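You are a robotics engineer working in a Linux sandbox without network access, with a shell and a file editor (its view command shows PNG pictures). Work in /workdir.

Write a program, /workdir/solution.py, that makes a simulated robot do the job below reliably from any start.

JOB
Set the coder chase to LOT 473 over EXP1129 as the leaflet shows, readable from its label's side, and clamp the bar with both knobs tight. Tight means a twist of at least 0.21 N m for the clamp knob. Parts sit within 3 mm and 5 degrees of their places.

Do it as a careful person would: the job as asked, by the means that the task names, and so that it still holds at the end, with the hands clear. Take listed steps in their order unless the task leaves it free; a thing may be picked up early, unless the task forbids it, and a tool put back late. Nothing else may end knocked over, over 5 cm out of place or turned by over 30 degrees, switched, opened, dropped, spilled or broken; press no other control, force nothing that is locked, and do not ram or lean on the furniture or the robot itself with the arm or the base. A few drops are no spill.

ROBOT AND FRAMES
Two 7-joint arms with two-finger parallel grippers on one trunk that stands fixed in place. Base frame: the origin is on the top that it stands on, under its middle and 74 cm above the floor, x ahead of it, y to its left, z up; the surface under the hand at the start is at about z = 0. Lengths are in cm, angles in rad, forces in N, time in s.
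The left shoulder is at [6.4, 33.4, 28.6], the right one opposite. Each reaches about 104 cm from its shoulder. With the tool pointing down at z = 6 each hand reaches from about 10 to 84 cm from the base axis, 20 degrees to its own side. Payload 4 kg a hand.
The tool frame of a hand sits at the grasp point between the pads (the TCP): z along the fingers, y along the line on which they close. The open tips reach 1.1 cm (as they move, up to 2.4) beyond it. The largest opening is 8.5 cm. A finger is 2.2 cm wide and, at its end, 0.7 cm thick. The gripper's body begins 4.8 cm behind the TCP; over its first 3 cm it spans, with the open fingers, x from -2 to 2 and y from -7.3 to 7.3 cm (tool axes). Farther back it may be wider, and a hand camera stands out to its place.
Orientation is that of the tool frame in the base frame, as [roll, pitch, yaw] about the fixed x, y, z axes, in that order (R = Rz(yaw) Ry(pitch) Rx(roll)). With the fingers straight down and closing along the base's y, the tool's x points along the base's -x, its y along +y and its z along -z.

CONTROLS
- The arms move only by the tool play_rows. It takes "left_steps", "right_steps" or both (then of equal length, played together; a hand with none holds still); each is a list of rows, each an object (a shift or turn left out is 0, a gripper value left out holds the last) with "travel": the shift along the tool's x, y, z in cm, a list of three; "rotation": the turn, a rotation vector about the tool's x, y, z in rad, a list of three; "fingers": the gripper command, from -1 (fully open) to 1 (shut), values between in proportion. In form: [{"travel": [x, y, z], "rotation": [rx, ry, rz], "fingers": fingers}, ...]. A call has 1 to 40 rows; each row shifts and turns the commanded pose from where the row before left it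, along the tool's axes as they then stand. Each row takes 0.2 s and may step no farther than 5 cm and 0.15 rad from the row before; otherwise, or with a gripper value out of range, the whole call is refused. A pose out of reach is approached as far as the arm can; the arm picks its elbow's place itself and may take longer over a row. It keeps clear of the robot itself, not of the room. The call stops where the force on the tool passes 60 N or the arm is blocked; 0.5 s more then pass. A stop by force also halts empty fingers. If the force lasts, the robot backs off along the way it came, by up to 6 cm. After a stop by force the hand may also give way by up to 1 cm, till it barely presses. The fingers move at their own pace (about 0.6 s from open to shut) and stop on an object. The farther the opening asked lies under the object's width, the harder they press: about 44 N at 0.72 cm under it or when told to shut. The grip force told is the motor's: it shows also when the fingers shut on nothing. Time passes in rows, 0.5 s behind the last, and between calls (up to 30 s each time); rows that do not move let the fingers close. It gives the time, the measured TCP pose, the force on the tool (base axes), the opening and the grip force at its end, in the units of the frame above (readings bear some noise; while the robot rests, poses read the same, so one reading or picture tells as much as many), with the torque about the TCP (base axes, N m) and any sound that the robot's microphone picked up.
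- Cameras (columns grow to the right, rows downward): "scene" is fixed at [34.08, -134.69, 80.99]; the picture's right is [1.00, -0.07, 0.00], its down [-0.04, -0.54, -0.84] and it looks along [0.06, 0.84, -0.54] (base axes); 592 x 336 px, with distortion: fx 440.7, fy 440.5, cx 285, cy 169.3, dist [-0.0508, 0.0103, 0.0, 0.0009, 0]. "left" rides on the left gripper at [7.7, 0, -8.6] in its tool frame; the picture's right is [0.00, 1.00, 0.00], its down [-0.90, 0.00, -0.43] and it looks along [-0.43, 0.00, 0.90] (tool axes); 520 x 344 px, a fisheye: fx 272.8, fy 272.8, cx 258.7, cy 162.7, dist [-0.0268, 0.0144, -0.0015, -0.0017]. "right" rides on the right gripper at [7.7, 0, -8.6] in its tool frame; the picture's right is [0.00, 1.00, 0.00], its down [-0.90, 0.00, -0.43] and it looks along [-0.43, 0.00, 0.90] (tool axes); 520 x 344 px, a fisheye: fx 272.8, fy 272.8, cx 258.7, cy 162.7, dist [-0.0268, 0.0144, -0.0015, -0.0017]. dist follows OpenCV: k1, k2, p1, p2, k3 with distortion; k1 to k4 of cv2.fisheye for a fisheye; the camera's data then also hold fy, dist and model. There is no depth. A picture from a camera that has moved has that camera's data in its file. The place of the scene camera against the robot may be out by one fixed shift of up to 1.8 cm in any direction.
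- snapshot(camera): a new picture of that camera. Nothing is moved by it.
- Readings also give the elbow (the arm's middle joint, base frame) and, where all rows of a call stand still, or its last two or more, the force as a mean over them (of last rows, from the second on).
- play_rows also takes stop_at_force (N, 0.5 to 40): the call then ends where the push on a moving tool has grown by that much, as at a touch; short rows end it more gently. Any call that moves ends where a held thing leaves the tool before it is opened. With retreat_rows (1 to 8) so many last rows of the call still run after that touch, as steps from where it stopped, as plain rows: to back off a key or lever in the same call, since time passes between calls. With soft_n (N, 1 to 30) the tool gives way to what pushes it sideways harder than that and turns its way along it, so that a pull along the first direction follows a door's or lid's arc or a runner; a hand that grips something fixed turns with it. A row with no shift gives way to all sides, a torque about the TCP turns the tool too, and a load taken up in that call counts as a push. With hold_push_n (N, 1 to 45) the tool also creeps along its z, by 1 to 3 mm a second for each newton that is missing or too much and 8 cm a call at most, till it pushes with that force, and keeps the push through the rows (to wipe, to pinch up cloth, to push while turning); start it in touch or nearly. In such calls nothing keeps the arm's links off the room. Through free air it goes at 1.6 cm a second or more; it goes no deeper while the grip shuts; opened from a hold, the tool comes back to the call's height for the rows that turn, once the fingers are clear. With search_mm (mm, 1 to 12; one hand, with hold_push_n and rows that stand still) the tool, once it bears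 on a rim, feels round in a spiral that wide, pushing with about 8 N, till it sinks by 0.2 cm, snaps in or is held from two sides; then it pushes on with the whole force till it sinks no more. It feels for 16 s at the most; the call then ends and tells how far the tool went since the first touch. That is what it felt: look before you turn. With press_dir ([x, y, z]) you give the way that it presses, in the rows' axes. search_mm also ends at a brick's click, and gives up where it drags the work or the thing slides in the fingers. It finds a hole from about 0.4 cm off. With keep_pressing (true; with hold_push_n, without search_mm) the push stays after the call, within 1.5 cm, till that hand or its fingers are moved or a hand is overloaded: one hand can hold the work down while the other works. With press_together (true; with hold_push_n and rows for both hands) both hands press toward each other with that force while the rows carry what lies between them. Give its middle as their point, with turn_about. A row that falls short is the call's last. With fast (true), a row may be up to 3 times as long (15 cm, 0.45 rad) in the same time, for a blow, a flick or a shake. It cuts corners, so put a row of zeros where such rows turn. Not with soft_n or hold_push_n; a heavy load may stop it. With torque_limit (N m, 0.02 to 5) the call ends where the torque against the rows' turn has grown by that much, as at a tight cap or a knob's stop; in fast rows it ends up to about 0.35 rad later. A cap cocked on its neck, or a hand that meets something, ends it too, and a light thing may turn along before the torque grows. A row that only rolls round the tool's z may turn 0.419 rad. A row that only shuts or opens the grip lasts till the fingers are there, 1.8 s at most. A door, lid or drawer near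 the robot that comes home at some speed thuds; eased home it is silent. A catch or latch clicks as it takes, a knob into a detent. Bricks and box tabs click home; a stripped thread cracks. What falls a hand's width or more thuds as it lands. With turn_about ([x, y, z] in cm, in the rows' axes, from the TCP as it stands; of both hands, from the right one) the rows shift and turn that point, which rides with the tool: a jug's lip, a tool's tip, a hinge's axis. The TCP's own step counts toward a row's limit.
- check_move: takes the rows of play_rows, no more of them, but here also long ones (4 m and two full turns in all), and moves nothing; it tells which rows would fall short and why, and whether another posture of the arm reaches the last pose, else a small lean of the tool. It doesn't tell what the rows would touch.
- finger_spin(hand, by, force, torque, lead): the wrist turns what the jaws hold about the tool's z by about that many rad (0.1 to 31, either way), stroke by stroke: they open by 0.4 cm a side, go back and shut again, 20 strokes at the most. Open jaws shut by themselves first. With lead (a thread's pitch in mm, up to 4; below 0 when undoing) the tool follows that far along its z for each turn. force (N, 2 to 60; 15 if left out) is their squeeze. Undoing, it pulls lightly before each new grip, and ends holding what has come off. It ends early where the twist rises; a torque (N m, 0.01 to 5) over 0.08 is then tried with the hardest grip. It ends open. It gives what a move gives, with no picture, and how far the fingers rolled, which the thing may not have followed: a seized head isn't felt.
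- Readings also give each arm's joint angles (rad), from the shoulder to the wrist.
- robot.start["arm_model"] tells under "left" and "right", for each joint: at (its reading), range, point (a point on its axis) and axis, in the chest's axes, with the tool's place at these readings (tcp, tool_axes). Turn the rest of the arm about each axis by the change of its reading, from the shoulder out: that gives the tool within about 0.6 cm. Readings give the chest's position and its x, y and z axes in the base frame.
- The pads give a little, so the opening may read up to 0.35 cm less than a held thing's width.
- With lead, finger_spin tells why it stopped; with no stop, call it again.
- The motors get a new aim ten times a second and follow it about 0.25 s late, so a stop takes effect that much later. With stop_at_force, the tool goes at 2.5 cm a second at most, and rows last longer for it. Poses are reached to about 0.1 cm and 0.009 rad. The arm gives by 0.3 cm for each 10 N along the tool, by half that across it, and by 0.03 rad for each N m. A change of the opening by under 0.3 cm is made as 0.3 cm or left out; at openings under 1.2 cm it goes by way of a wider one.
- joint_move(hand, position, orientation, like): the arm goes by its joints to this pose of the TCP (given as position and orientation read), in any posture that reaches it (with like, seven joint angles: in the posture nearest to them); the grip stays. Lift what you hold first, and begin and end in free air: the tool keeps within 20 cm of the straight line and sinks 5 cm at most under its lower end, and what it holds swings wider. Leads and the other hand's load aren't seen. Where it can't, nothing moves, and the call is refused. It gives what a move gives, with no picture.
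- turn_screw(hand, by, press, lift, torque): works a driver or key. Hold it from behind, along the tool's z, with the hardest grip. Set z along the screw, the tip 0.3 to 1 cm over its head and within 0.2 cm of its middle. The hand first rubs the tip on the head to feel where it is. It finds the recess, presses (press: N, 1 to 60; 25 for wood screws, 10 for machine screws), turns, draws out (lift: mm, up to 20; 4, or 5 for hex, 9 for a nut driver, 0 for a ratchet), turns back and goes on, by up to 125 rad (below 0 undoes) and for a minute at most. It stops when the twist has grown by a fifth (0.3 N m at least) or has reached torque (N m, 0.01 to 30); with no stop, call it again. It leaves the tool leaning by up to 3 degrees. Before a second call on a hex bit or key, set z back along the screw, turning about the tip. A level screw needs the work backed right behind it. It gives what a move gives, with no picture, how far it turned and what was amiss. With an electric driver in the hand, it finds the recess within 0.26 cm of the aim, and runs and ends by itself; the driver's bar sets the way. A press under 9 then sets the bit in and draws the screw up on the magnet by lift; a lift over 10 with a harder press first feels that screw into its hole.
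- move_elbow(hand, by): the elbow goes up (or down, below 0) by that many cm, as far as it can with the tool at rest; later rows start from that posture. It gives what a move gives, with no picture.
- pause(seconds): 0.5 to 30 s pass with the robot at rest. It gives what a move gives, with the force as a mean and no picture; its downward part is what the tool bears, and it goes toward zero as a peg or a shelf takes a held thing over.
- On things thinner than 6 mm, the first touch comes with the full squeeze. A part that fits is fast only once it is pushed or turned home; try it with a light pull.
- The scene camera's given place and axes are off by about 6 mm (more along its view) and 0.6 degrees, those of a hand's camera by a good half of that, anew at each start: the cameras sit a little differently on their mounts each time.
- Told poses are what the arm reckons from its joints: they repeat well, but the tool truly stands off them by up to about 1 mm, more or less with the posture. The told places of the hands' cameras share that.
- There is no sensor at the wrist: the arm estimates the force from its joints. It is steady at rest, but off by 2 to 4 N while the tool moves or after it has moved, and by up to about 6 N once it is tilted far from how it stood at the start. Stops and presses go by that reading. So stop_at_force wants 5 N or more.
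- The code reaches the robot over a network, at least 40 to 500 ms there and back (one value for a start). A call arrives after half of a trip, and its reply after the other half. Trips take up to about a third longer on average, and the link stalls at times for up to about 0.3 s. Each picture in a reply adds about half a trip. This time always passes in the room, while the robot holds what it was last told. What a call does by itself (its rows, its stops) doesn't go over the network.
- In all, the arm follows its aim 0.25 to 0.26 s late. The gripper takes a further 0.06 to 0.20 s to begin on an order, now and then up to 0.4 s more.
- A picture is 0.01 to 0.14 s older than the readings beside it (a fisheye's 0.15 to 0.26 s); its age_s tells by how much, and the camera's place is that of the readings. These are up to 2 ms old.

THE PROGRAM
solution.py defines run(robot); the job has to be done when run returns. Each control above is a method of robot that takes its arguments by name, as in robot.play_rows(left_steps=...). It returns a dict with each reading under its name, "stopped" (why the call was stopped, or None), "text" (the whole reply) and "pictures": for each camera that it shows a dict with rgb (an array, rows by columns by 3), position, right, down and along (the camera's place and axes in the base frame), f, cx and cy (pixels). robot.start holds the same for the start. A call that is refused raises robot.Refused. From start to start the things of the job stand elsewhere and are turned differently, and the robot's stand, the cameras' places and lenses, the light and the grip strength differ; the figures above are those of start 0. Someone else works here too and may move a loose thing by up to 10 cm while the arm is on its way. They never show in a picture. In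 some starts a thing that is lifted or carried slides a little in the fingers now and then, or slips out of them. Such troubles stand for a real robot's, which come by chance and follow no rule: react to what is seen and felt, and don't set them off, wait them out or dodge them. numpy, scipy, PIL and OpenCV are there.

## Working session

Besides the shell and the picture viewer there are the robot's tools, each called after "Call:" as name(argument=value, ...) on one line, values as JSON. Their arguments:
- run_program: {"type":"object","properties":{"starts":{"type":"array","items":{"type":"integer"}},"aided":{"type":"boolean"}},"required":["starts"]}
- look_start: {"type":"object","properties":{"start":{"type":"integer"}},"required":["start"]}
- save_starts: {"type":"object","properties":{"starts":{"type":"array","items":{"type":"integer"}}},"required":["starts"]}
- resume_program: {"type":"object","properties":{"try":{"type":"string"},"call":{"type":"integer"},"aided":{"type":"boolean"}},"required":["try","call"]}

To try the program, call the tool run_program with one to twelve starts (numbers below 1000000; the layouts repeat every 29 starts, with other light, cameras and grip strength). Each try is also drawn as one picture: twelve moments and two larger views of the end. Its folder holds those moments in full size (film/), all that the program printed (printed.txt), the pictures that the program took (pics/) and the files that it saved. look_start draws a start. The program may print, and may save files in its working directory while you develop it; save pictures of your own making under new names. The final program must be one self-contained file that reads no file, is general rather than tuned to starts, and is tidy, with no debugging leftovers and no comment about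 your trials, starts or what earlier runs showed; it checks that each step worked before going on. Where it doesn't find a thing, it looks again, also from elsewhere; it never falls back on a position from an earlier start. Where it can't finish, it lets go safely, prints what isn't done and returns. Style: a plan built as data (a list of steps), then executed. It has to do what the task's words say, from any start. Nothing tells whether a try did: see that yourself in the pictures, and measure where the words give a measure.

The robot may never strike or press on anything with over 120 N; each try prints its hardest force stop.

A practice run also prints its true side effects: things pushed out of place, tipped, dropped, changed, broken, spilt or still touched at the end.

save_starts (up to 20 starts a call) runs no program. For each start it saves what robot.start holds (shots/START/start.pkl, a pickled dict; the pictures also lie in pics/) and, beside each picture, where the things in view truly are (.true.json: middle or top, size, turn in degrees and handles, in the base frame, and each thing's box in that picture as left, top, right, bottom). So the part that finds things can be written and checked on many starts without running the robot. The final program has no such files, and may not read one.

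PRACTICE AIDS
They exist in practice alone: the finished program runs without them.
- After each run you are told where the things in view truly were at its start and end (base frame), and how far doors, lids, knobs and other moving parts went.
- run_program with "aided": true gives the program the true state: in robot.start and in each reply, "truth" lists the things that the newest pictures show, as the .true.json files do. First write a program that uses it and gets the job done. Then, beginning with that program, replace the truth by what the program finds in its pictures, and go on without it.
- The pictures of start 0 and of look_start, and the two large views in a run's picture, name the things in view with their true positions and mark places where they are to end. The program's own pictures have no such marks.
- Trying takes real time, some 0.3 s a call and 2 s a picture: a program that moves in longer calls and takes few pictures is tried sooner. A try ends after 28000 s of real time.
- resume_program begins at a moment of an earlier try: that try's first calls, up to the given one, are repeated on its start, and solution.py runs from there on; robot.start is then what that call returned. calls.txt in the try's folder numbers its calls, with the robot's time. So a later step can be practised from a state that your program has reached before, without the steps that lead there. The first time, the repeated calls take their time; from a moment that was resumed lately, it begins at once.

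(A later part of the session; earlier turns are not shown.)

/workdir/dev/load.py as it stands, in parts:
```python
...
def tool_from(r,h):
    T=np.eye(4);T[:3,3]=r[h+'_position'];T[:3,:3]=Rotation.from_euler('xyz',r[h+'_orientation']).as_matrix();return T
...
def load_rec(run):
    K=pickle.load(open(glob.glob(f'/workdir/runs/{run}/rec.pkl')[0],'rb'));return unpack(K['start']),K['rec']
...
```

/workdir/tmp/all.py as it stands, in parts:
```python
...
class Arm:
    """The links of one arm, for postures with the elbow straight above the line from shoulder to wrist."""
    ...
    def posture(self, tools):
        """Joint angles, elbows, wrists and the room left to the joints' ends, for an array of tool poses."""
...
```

```bash
cd /workdir && dev/lg 018_start5 130 | grep -v "^feel\|^gripped\|^held\|^take\|stopped in row 2  \|^chase fit\|bar met" | awk '/^stroke/{n++; if(n%4 && $2==0) next} {print}'
```

```text
===== 0 find the parts 0 call 0
# 5 joint_move {'hand': 'right'}  6.9
chase [29.0,-32.0,2.7,-12.0] 108.907
bar [51.0,-24.0,1.0,152.0] 102.11
===== 1 set L in line 1 137.3 call 64
mount right [-0.212,0.33,-0.283,-0.215,0.515,-0.151] [29.033,-31.692,2.699,0.047,-0.177,-12.428] 0.946
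load [0,0,0,0,0,0]
# 96 play_rows {'stop_at_force': 8.0} stopped in row 4  198.8
seated [0.029,-0.001,-0.437,0,0.007,-0.379] True
===== 2 set O in line 1 201.5 call 100
mount left [-0.164,-0.189,0.386,0.085,0.507,-0.274] [28.879,-31.634,2.692,0.171,-0.213,-12.359] 0.936
load [0,0,0,0,0,0]
seated [0.021,0.086,-0.07,-0.002,-0.077,-0.368] True
===== 3 set T in line 1 261.1 call 139
load [0,0,0,0,0,0]
# 157 play_rows {'stop_at_force': 8.0} stopped in row 4  286.8
seated [0.075,0.065,-0.066,-0.009,0.006,0.36] True
===== 4 set 4 in line 1 289.4 call 161
load [0,0,0,0,0,0]
# 179 play_rows {'hold_push_n': 6,'search_mm': 4,'press_dir': [-0.004999979166692707,0.0015926330083668497,0.9999862317694345]} st
searched [-0.164,-0.019,-0.09,-0.255,0.029,0.111] [('stopped','stopped in row 2 (right hand): it sank and bears again,or is held f
seated [-0.062,0.02,0.124,0.017,-0.023,-0.709] True
===== 5 set 7 in line 1 321.3 call 183
load [0,0,0,0,0,0]
# 201 play_rows {'hold_push_n': 6,'search_mm': 4,'press_dir': [-0.004999979166692691,0.001592633008367013,0.9999862317694348]} sto
searched [-0.167,-0.021,-0.004,-0.25,0.038,0.082] [('stopped','stopped in row 2 (right hand): it sank and bears again,or is held f
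seated [-0.018,-0.002,-0.02,-0.028,-0.068,-0.007] True
===== 6 set 3 in line 1 348.6 call 205
load [0,0,0,0,0,0]
# 225 play_rows {'stop_at_force': 6} stopped in row 8  376.8
load [0,0,0,0,0,0]
seated [0.05,-0.048,0.14,0,0.085,-0.458] True
===== 7 set E in line 2 409.1 call 249
load [0.12,0.001,-0.164,0.092,-1.593,0.034]
# 269 play_rows {'stop_at_force': 8.0} stopped in row 4  439.5
seated [-0.089,0.044,0,0.024,0.03,-0.011] True
===== 8 set X in line 2 442.3 call 273
load [0,0,0,0,0,0]
seated [0.061,-0.017,-0.044,-0.018,0.16,0.52] True
===== 9 set P in line 2 474.4 call 296
load [0,0,0,0,0,0]
seated [0.008,-0.014,0.018,0.006,0.016,-0.266] True
===== 10 set 1 in line 2 507.8 call 318
load [0,0,0,0,0,0]
seated [0.023,0.023,0.073,0.025,-0.031,-0.003] True
===== 11 set 1 in line 2 535.8 call 339
load [0.068,0.002,-0.297,-0.151,-1.867,0.306]
# 356 play_rows {'stop_at_force': 8.0} stopped in row 4  555.7
seated [0.04,-0.002,0.191,0.015,0.053,-0.522] True
===== 12 set 2 in line 2 558.4 call 360
load [0,0,0,0,0,0]
# 377 play_rows {'stop_at_force': 6} stopped in row 8  579.8
load [0,0,0,0,0,0]
# 402 play_rows {'hold_push_n': 6,'search_mm': 4,'press_dir': [-0.008999878500492062,0.000592629552792589,0.9999593246613532]} sto
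searched [-0.147,-0.108,-0.125,-0.962,-0.214,0.15] [('stopped','stopped in row 2 (right hand): it sank and bears again,or is held 
seated [-0.11,0.036,-0.025,-0.006,-0.025,0.373] True
===== 13 set 9 in line 2 626.7 call 406
load [0,0,0,0,0,0]
# 422 play_rows {'stop_at_force': 6} stopped in row 8  646.2
load [0,0,0,0,0,0]
# 442 play_rows {'stop_at_force': 8.0} stopped in row 4  673.1
seated [0.033,-0.016,0.098,0.022,-0.044,-0.414] True
===== 14 lay the bar over the studs 675.8 call 446
  fit bar  1.0
  fit bar  1.0
  fit bar  0.891
load [-0.009,0.01,-0.039,0.027,0.112,-0.005]
  fit bar  0.971
seated [-0.046,-0.031,0.122,-0.004,0.014,0.061] True
===== 15 put a knob on the left stud 705.2 call 468
  fit knob  1.0
  fit knob  0.958
load [0,0,0.034,0,0,0]
# 486 play_rows {'stop_at_force': 6} stopped in row 8  733.5
  fit knob  1.0
  fit knob  1.0
load [0,0,0.057,0,0,0]
# 507 play_rows {'stop_at_force': 8.0} stopped in row 3  765.2
  fit knob  0.75
seated [0.046,-0.022,0.048,0,0.002,0] True
===== 16 put a knob on the right stud 767.9 call 511
  fit knob  1.0
  fit knob  0.833
load [0,0,-0.019,0,0,0]
# 529 play_rows {'stop_at_force': 8.0} stopped in row 3  792.9
  fit knob  0.625
seated [0.009,0.005,-0.095,0.004,0.001,0] True
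===== 17 tighten the left knob 795.8 call 533
stroke 0 3.08 -0.2 [-0.8,-1.1,2.4] 0.113 [-0.044,0.05,-0.067,0.013,0.082,-35.97]
stroke 0 3.08 -0.06 [1.1,-1.8,-1.4] 0.124 [0.018,-0.001,-0.047,-0.058,-0.139,-35.797]
stroke 0 3.08 -0.07 [0.6,-0.8,1.2] 0.126 [0.012,-0.009,0.023,0.031,0.138,-35.856]
stroke 0 3.08 -0.14 [0.6,-0.5,0.2] 0.12 [-0.028,0.015,-0.037,-0.134,0.007,-36.142]
stroke 0 3.08 -0.21 [0.5,-0.3,0.4] 0.129 [0.014,-0.013,-0.027,-0.291,-0.064,-36.084]
stroke 0 3.08 -0.07 [0.7,0,0.9] 0.124 [-0.014,-0.005,0.063,0.013,0.081,-36.257]
stroke 0 3.08 -0.14 [1.7,-1.2,0.7] 0.148 [0.007,-0.006,0.073,0.142,0.102,-35.971]
# 685 play_rows {'torque_limit': 0.35} stopped in row 10 (left hand): the torque grew by the amount asked 1048.7
stroke 1 3.08 0.01 [-0.8,-0.2,-1.0] 0.155 [0.008,0.01,-0.002,-0.278,0.183,-29.954]
# 695 play_rows {'torque_limit': 0.35} stopped in row 8 (left hand): the torque grew by the amount asked 1066.4
stroke 1 2.96 -0.58 [0.4,1.1,0.6] 0.209 [0.014,-0.023,0.016,-0.027,-0.172,-12.478]
# 700 play_rows {'torque_limit': 0.35} stopped in row 3 (left hand): the torque grew by the amount asked 1071.9
stroke 2 3.04 -0.51 [0.4,1.1,1.8] 0.365 [-0.038,-0.009,0.023,-0.009,-0.043,32.442]
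# 705 play_rows {'torque_limit': 0.35} stopped in row 4 (left hand): the torque grew by the amount asked 1077.4
stroke 3 2.96 -0.33 [2.2,0.3,1.3] 0.335 [0.033,0.015,0.044,-0.016,-0.117,26.025]
  fit knob  0.917
seated [-0.007,0.006,0.191,0.004,-0.004,0] True
===== 18 tighten the right knob 1081.7 call 711
stroke 0 2.96 0.06 [-2.3,-2.9,-1.3] 0.321 [-0.007,-0.017,-0.055,0.171,0.15,-36.086]
stroke 0 2.96 0.11 [0.4,1.5,-0.5] 0.295 [-0.022,0.017,-0.015,-0.03,-0.091,-36.085]
stroke 0 2.96 0.01 [0,-2.0,0.9] 0.293 [0.016,0.02,-0.015,-0.068,0.167,-35.627]
stroke 0 2.96 0.04 [-1.9,-1.6,-0.1] 0.293 [-0.02,0.031,-0.035,0.024,0.074,-36.315]
stroke 0 2.96 0.01 [-1.7,-0.4,-0.7] 0.295 [-0.033,0.024,0.005,-0.158,-0.11,-35.913]
stroke 0 2.96 0.07 [-0.8,-1.1,0.9] 0.297 [0.035,-0.017,0.015,-0.011,-0.035,-35.799]
stroke 0 2.96 0 [-1.2,-5.3,-0.4] 0.302 [0.073,-0.014,0.015,-0.519,-0.054,-36.028]
# 873 play_rows {'torque_limit': 0.35} stopped in row 5 (right hand): the torque grew by the amount asked 1336.3
stroke 1 2.96 -0.21 [0,-0.4,0.6] 0.063 [0,0.037,0.055,0.171,0.044,9.465]
# 878 play_rows {'torque_limit': 0.35} stopped in row 2 (right hand): the torque grew by the amount asked 1341.6
stroke 2 3.04 -0.01 [-1.2,-0.6,2.2] -0.063 [-0.006,0.043,-0.026,-0.04,0.039,35.362]
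# 883 play_rows {'torque_limit': 0.35} stopped in row 2 (right hand): the torque grew by the amount asked 1345.8
stroke 3 3.0 0 [-1.1,-2.6,0.4] -0.059 [-0.003,0.021,-0.026,-0.099,0.021,34.503]
  fit knob  1.0
seated [-0.015,0.131,-0.037,0.003,-0.007,0] True
===== 19 clear the hands 1350.4 call 889
real 1266 cpu 88
```

```bash
cd /workdir && cat > tmp/a.py <<'E'
exec(open('/workdir/dev/load.py').read())
st,rec=load_rec('018_start21')
for i,(k,a,r) in enumerate(rec[159:172],160):
    if k=='play_rows':
        rows=a.get('left_steps');print(i,len(rows),np.sum([x.get('travel',(0,0,0)) for x in rows],0),[x for x in a if 'steps' not in x],r['time'],r['left_position'],r['left_orientation'],r['left_joint angles'],r['left_elbow'],r['left_contact_force'],r['stopped'])
        if 'stop_at_force' in a: print(r['text'])
    else: print(i,k,r['text'][:150] if k=='check_move' else '')
E
python3 tmp/a.py; ls runs/018_start21/film
```

```text
160 check_move every row is in reach
161 7 [22.64 -6.95  0.43] [] 287.2 [31.18, 6.81, 12.98] [3.14, 0.002, -1.927] [3.061, -0.768, 1.833, 2.068, 0.887, 1.047, 0.243] [34.79, 34.01, 59.3] [2.2, -0.9, 2.0] None
162 move_elbow 
163 snapshot 
164 check_move every row is in reach
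165 2 [ 0.09 -0.05  2.31] [] 290.7 [31.19, 6.73, 10.69] [-3.138, 0.002, -1.911] [3.061, -0.958, 1.709, 2.1, 1.077, 1.175, 0.037] [40.11, 34.51, 53.33] [0.2, -1.7, 0.7] None
166 8 [-0.01 -0.02  5.69] ['stop_at_force'] 292.3 [31.27, 6.75, 8.67] [3.136, -0.005, -1.911] [3.061, -1.138, 1.609, 2.115, 1.206, 1.316, -0.068] [43.9, 34.79, 46.8] [2.9, -1.0, 3.1] None
time: 292.3
left_position: [31.27, 6.75, 8.67]
left_orientation: [3.136, -0.005, -1.911]
left_contact_force: [2.9, -1.0, 3.1]
left_moment: [0.25, 0.7, -0.01]
left_gripper_width: 4.77
left_gripper_force: 0.0
left_joint angles: [3.061, -1.138, 1.609, 2.115, 1.206, 1.316, -0.068]
left_elbow: [43.9, 34.79, 46.8]
left hand out of reach, approached as far as the arm can: row 3 (row 3: joint 1 at its end (1 is at the shoulder); short by 0.7 cm and 0.0 rad)
right_position: [29.6, -16.29, 45.54]
right_orientation: [3.138, -0.007, 0.615]
right_contact_force: [1.3, -0.3, -1.2]
right_moment: [0.09, 0.07, 0.06]
right_gripper_width: 8.51
right_gripper_force: 0.1
right_joint angles: [1.0, -0.066, 0.349, 1.445, 0.028, 1.752, -0.031]
right_elbow: [5.09, -35.5, 70.6]
left joints allow a turn about the tool's z of: [3.142, -2.967]
chest position: [0.0, -0.0, 28.57]
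chest axes: [[1.0, 0.0, 0.0], [0.0, 1.0, 0.0], [0.0, 0.0, 1.0]]
167 1 [0 0 0] [] 293.8 [31.25, 6.85, 8.63] [3.136, -0.005, -1.911] [3.06, -1.138, 1.609, 2.117, 1.206, 1.314, -0.068] [43.9, 34.9, 46.81] [2.5, 0.2, 2.7] None
168 snapshot 
169 1 [0 0 0] [] 295.3 [31.24, 6.85, 8.62] [3.136, -0.005, -1.911] [3.06, -1.138, 1.611, 2.117, 1.206, 1.314, -0.068] [43.9, 34.9, 46.81] [2.4, 0.1, 2.7] None
170 check_move every row is in reach
171 3 [ 0.02  0.02 -4.3 ] [] 296.7 [31.22, 6.82, 12.97] [3.136, -0.005, -1.911] [3.033, -1.065, 1.525, 2.068, 1.096, 1.368, -0.012] [42.4, 35.8, 49.49] [1.7, -0.7, 1.1] None
172 1 [0 0 0] [] 297.6 [31.22, 6.81, 12.95] [3.136, -0.005, -1.911] [3.033, -1.066, 1.525, 2.068, 1.096, 1.368, -0.012] [42.4, 35.8, 49.49] [1.7, -0.7, 1.1] None
00_0s.png
01_18s.png
02_49s.png
03_69s.png
04_90s.png
05_127s.png
06_152s.png
07_197s.png
08_238s.png
09_280s.png
10_347s.png
11_398s.png
```

```bash
cd /workdir && cat > tmp/post.py <<'E'
exec(open('/workdir/dev/load.py').read())
st,rec=load_rec(sys.argv[1]);h=sys.argv[2];A=Arm(h,st);lo,hi=int(sys.argv[3]),int(sys.argv[4]);prev=None
for i,(k,a,r) in enumerate(rec,1):
    if lo<=i<=hi and k not in('check_move','snapshot') and isinstance(r,dict):
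        q=np.array(r[h+'_joint angles']);T=tool_from(r,h);p,e,_,_=A.posture(T[None])
        if prev is None or np.abs(q-prev).max()>.25 or k!='play_rows': print(i,k[:10],len(a.get(h+'_steps',[])),T[:3,3].round(0),q[[0,1,2,4,6]],'plain',p[0][[0,1,6]],'elbow off',np.linalg.norm(e[0]-r[h+'_elbow']).round(1),[l for l in r['text'].split('\n') if 'elbow' in l and '_elbow' not in l][:1] if k=='move_elbow' else '')
        prev=q
E
python3 tmp/post.py 018_start21 left 0 165; grep -c . runs/018_start21/calls.txt
```

```text
2 play_rows 5 [32. 53. 36.] [-0.27  0.03  0.4  -0.01 -2.08] plain [-0.65  0.04 -2.11] elbow off 0.0 
8 play_rows 28 [32. 53. 36.] [-0.33  0.03  0.34 -0.01  0.02] plain [-0.65  0.04  0.  ] elbow off 0.1 
11 play_rows 28 [32. 53. 36.] [-0.38  0.04  0.29 -0.01  2.14] plain [-0.65  0.04  2.12] elbow off 0.1 
23 play_rows 8 [27. 30. 23.] [-0.22 -0.2   0.08 -0.34  1.66] plain [-0.31 -0.19  1.68] elbow off 1.3 
26 play_rows 8 [42. 50. 24.] [-0.31  0.28  0.17 -0.06  2.46] plain [-0.44  0.29  2.4 ] elbow off 0.9 
29 play_rows 22 [28. 52. 46.] [-0.29 -0.07  0.39  0.02 -0.03] plain [-0.72 -0.05 -0.  ] elbow off 1.5 
35 move_elbow 0 [28. 52. 46.] [-0.29 -0.07  0.39  0.02 -0.03] plain [-0.72 -0.05 -0.  ] elbow off 1.6 []
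40 play_rows 16 [ 3. 45. 23.] [-0.02 -1.    0.9   0.43  1.43] plain [-2.06 -0.13  2.88] elbow off 42.3 
41 move_elbow 0 [ 3. 45. 23.] [-0.55 -0.48  1.06  0.2   2.23] plain [-2.06 -0.13  2.88] elbow off 20.0 []
44 play_rows 21 [61. 33. 23.] [ 2.43 -0.74  2.17  0.35  1.  ] plain [-0.16  0.58  1.46] elbow off 14.0 
45 move_elbow 0 [61. 33. 23.] [ 2.71 -0.59  2.77 -0.1   1.34] plain [-0.17  0.57  1.47] elbow off 4.4 []
48 play_rows 27 [28. 52. 46.] [ 1.82  0.07  2.68 -0.04  0.13] plain [-0.72 -0.04  0.01] elbow off 3.3 
51 move_elbow 0 [28. 52. 46.] [ 1.82  0.07  2.67 -0.04  0.13] plain [-0.72 -0.04  0.01] elbow off 3.2 []
56 play_rows 8 [38. 66. 23.] [ 1.81 -0.27  2.58  0.21 -0.12] plain [-0.82  0.24  0.04] elbow off 3.8 
59 play_rows 9 [65. 55. 24.] [ 2.55 -0.88  2.57  0.43 -0.6 ] plain [-0.36  0.84 -0.43] elbow off 6.0 
60 move_elbow 0 [65. 55. 24.] [ 2.56 -0.87  2.61  0.41 -0.58] plain [-0.36  0.83 -0.43] elbow off 5.5 []
63 play_rows 13 [28. 52. 46.] [ 1.6   0.08  2.48 -0.05  0.15] plain [-0.72 -0.04 -0.  ] elbow off 4.0 
70 play_rows 15 [ 3. 45. 22.] [ 0.55  0.09  2.58 -0.02  0.1 ] plain [-1.89 -0.05 -0.05] elbow off 4.0 
73 play_rows 14 [28. 52. 46.] [ 1.01  0.22  2.11 -0.19  0.35] plain [-0.72 -0.04  0.  ] elbow off 10.0 
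74 move_elbow 0 [28. 52. 46.] [ 1.2   0.15  2.19 -0.13  0.25] plain [-0.72 -0.04  0.  ] elbow off 7.1 []
77 move_elbow 0 [28. 52. 46.] [ 1.2   0.15  2.19 -0.13  0.25] plain [-0.72 -0.04 -0.  ] elbow off 7.1 []
82 play_rows 21 [36. 32. 20.] [ 2.08 -0.3   1.87  0.36  0.37] plain [0.04 0.13 0.74] elbow off 10.2 
83 move_elbow 0 [36. 32. 20.] [ 2.13 -0.25  1.97  0.29  0.45] plain [0.04 0.13 0.74] elbow off 8.0 []
86 play_rows 30 [32. 27. 20.] [ 2.37 -0.06  2.19  0.07 -1.46] plain [ 0.21  0.06 -1.45] elbow off 0.9 
88 play_rows 11 [31. 26. 20.] [ 2.34 -0.01  2.15  0.01 -2.16] plain [ 0.26  0.03 -2.23] elbow off 0.9 
91 play_rows 33 [37. 32. 13.] [ 2.14 -1.29  1.38  0.94  1.3 ] plain [-0.16  0.43  2.66] elbow off 40.5 
92 move_elbow 0 [37. 32. 13.] [ 2.11 -0.91  1.75  0.68  1.67] plain [-0.15  0.43  2.66] elbow off 27.4 []
95 play_rows 23 [33. 29. 17.] [ 2.53 -0.14  2.38  0.15 -0.65] plain [ 0.16  0.12 -0.55] elbow off 2.8 
98 play_rows 6 [36. 12. 13.] [ 3.06 -0.5   2.29  0.54 -1.97] plain [ 0.61  0.38 -1.47] elbow off 11.5 
99 move_elbow 0 [36. 12. 13.] [ 3.06 -0.5   2.29  0.54 -1.97] plain [ 0.61  0.38 -1.47] elbow off 11.6 []
103 play_rows 8 [36. 12.  5.] [ 3.06 -0.78  2.22  0.98 -2.37] plain [ 0.6   0.56 -1.46] elbow off 18.1 
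112 move_elbow 0 [36. 12. 13.] [ 3.04 -0.52  2.24  0.56 -1.99] plain [ 0.6   0.38 -1.46] elbow off 12.5 []
116 play_rows 36 [39. 15. 13.] [ 2.76 -1.03  1.59  1.08  0.27] plain [0.51 0.41 1.33] elbow off 32.2 
118 play_rows 13 [40. 15. 13.] [ 2.75 -1.18  1.45  1.17  1.16] plain [0.47 0.42 2.3 ] elbow off 37.1 
119 move_elbow 0 [40. 15. 13.] [ 2.8  -0.73  1.95  0.82  1.52] plain [0.48 0.42 2.3 ] elbow off 20.4 []
129 play_rows 6 [40. 32. 13.] [ 2.27 -0.61  1.93  0.75  1.52] plain [0.03 0.32 2.29] elbow off 18.5 
130 move_elbow 0 [40. 32. 13.] [ 2.66 -0.36  2.57  0.3   2.04] plain [0.03 0.32 2.29] elbow off 5.8 []
133 play_rows 4 [40. 32.  8.] [ 2.63 -0.52  2.51  0.56  1.78] plain [0.03 0.44 2.29] elbow off 9.1 
140 play_rows 24 [22. 55. 13.] [ 1.69 -0.24  2.64  0.2   0.49] plain [-0.94  0.22  0.63] elbow off 3.2 
148 play_rows 5 [22. 55. 13.] [ 1.57 -0.25  2.49  0.27  0.41] plain [-0.93  0.22  0.63] elbow off 4.7 
150 play_rows 24 [38. 30. 13.] [ 2.29 -0.6   1.89  0.76  1.45] plain [0.08 0.3  2.23] elbow off 18.9 
151 move_elbow 0 [38. 30. 13.] [ 2.62 -0.36  2.47  0.34  1.93] plain [0.08 0.3  2.23] elbow off 6.7 []
158 play_rows 5 [38. 30. 13.] [ 2.49 -0.4   2.27  0.46  1.78] plain [0.09 0.29 2.23] elbow off 9.7 
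161 play_rows 7 [31.  7. 13.] [ 3.06 -0.77  1.83  0.89  0.24] plain [0.81 0.38 1.12] elbow off 23.3 
162 move_elbow 0 [31.  7. 13.] [ 3.06 -0.77  1.83  0.89  0.24] plain [0.8  0.38 1.12] elbow off 23.3 []
266
```

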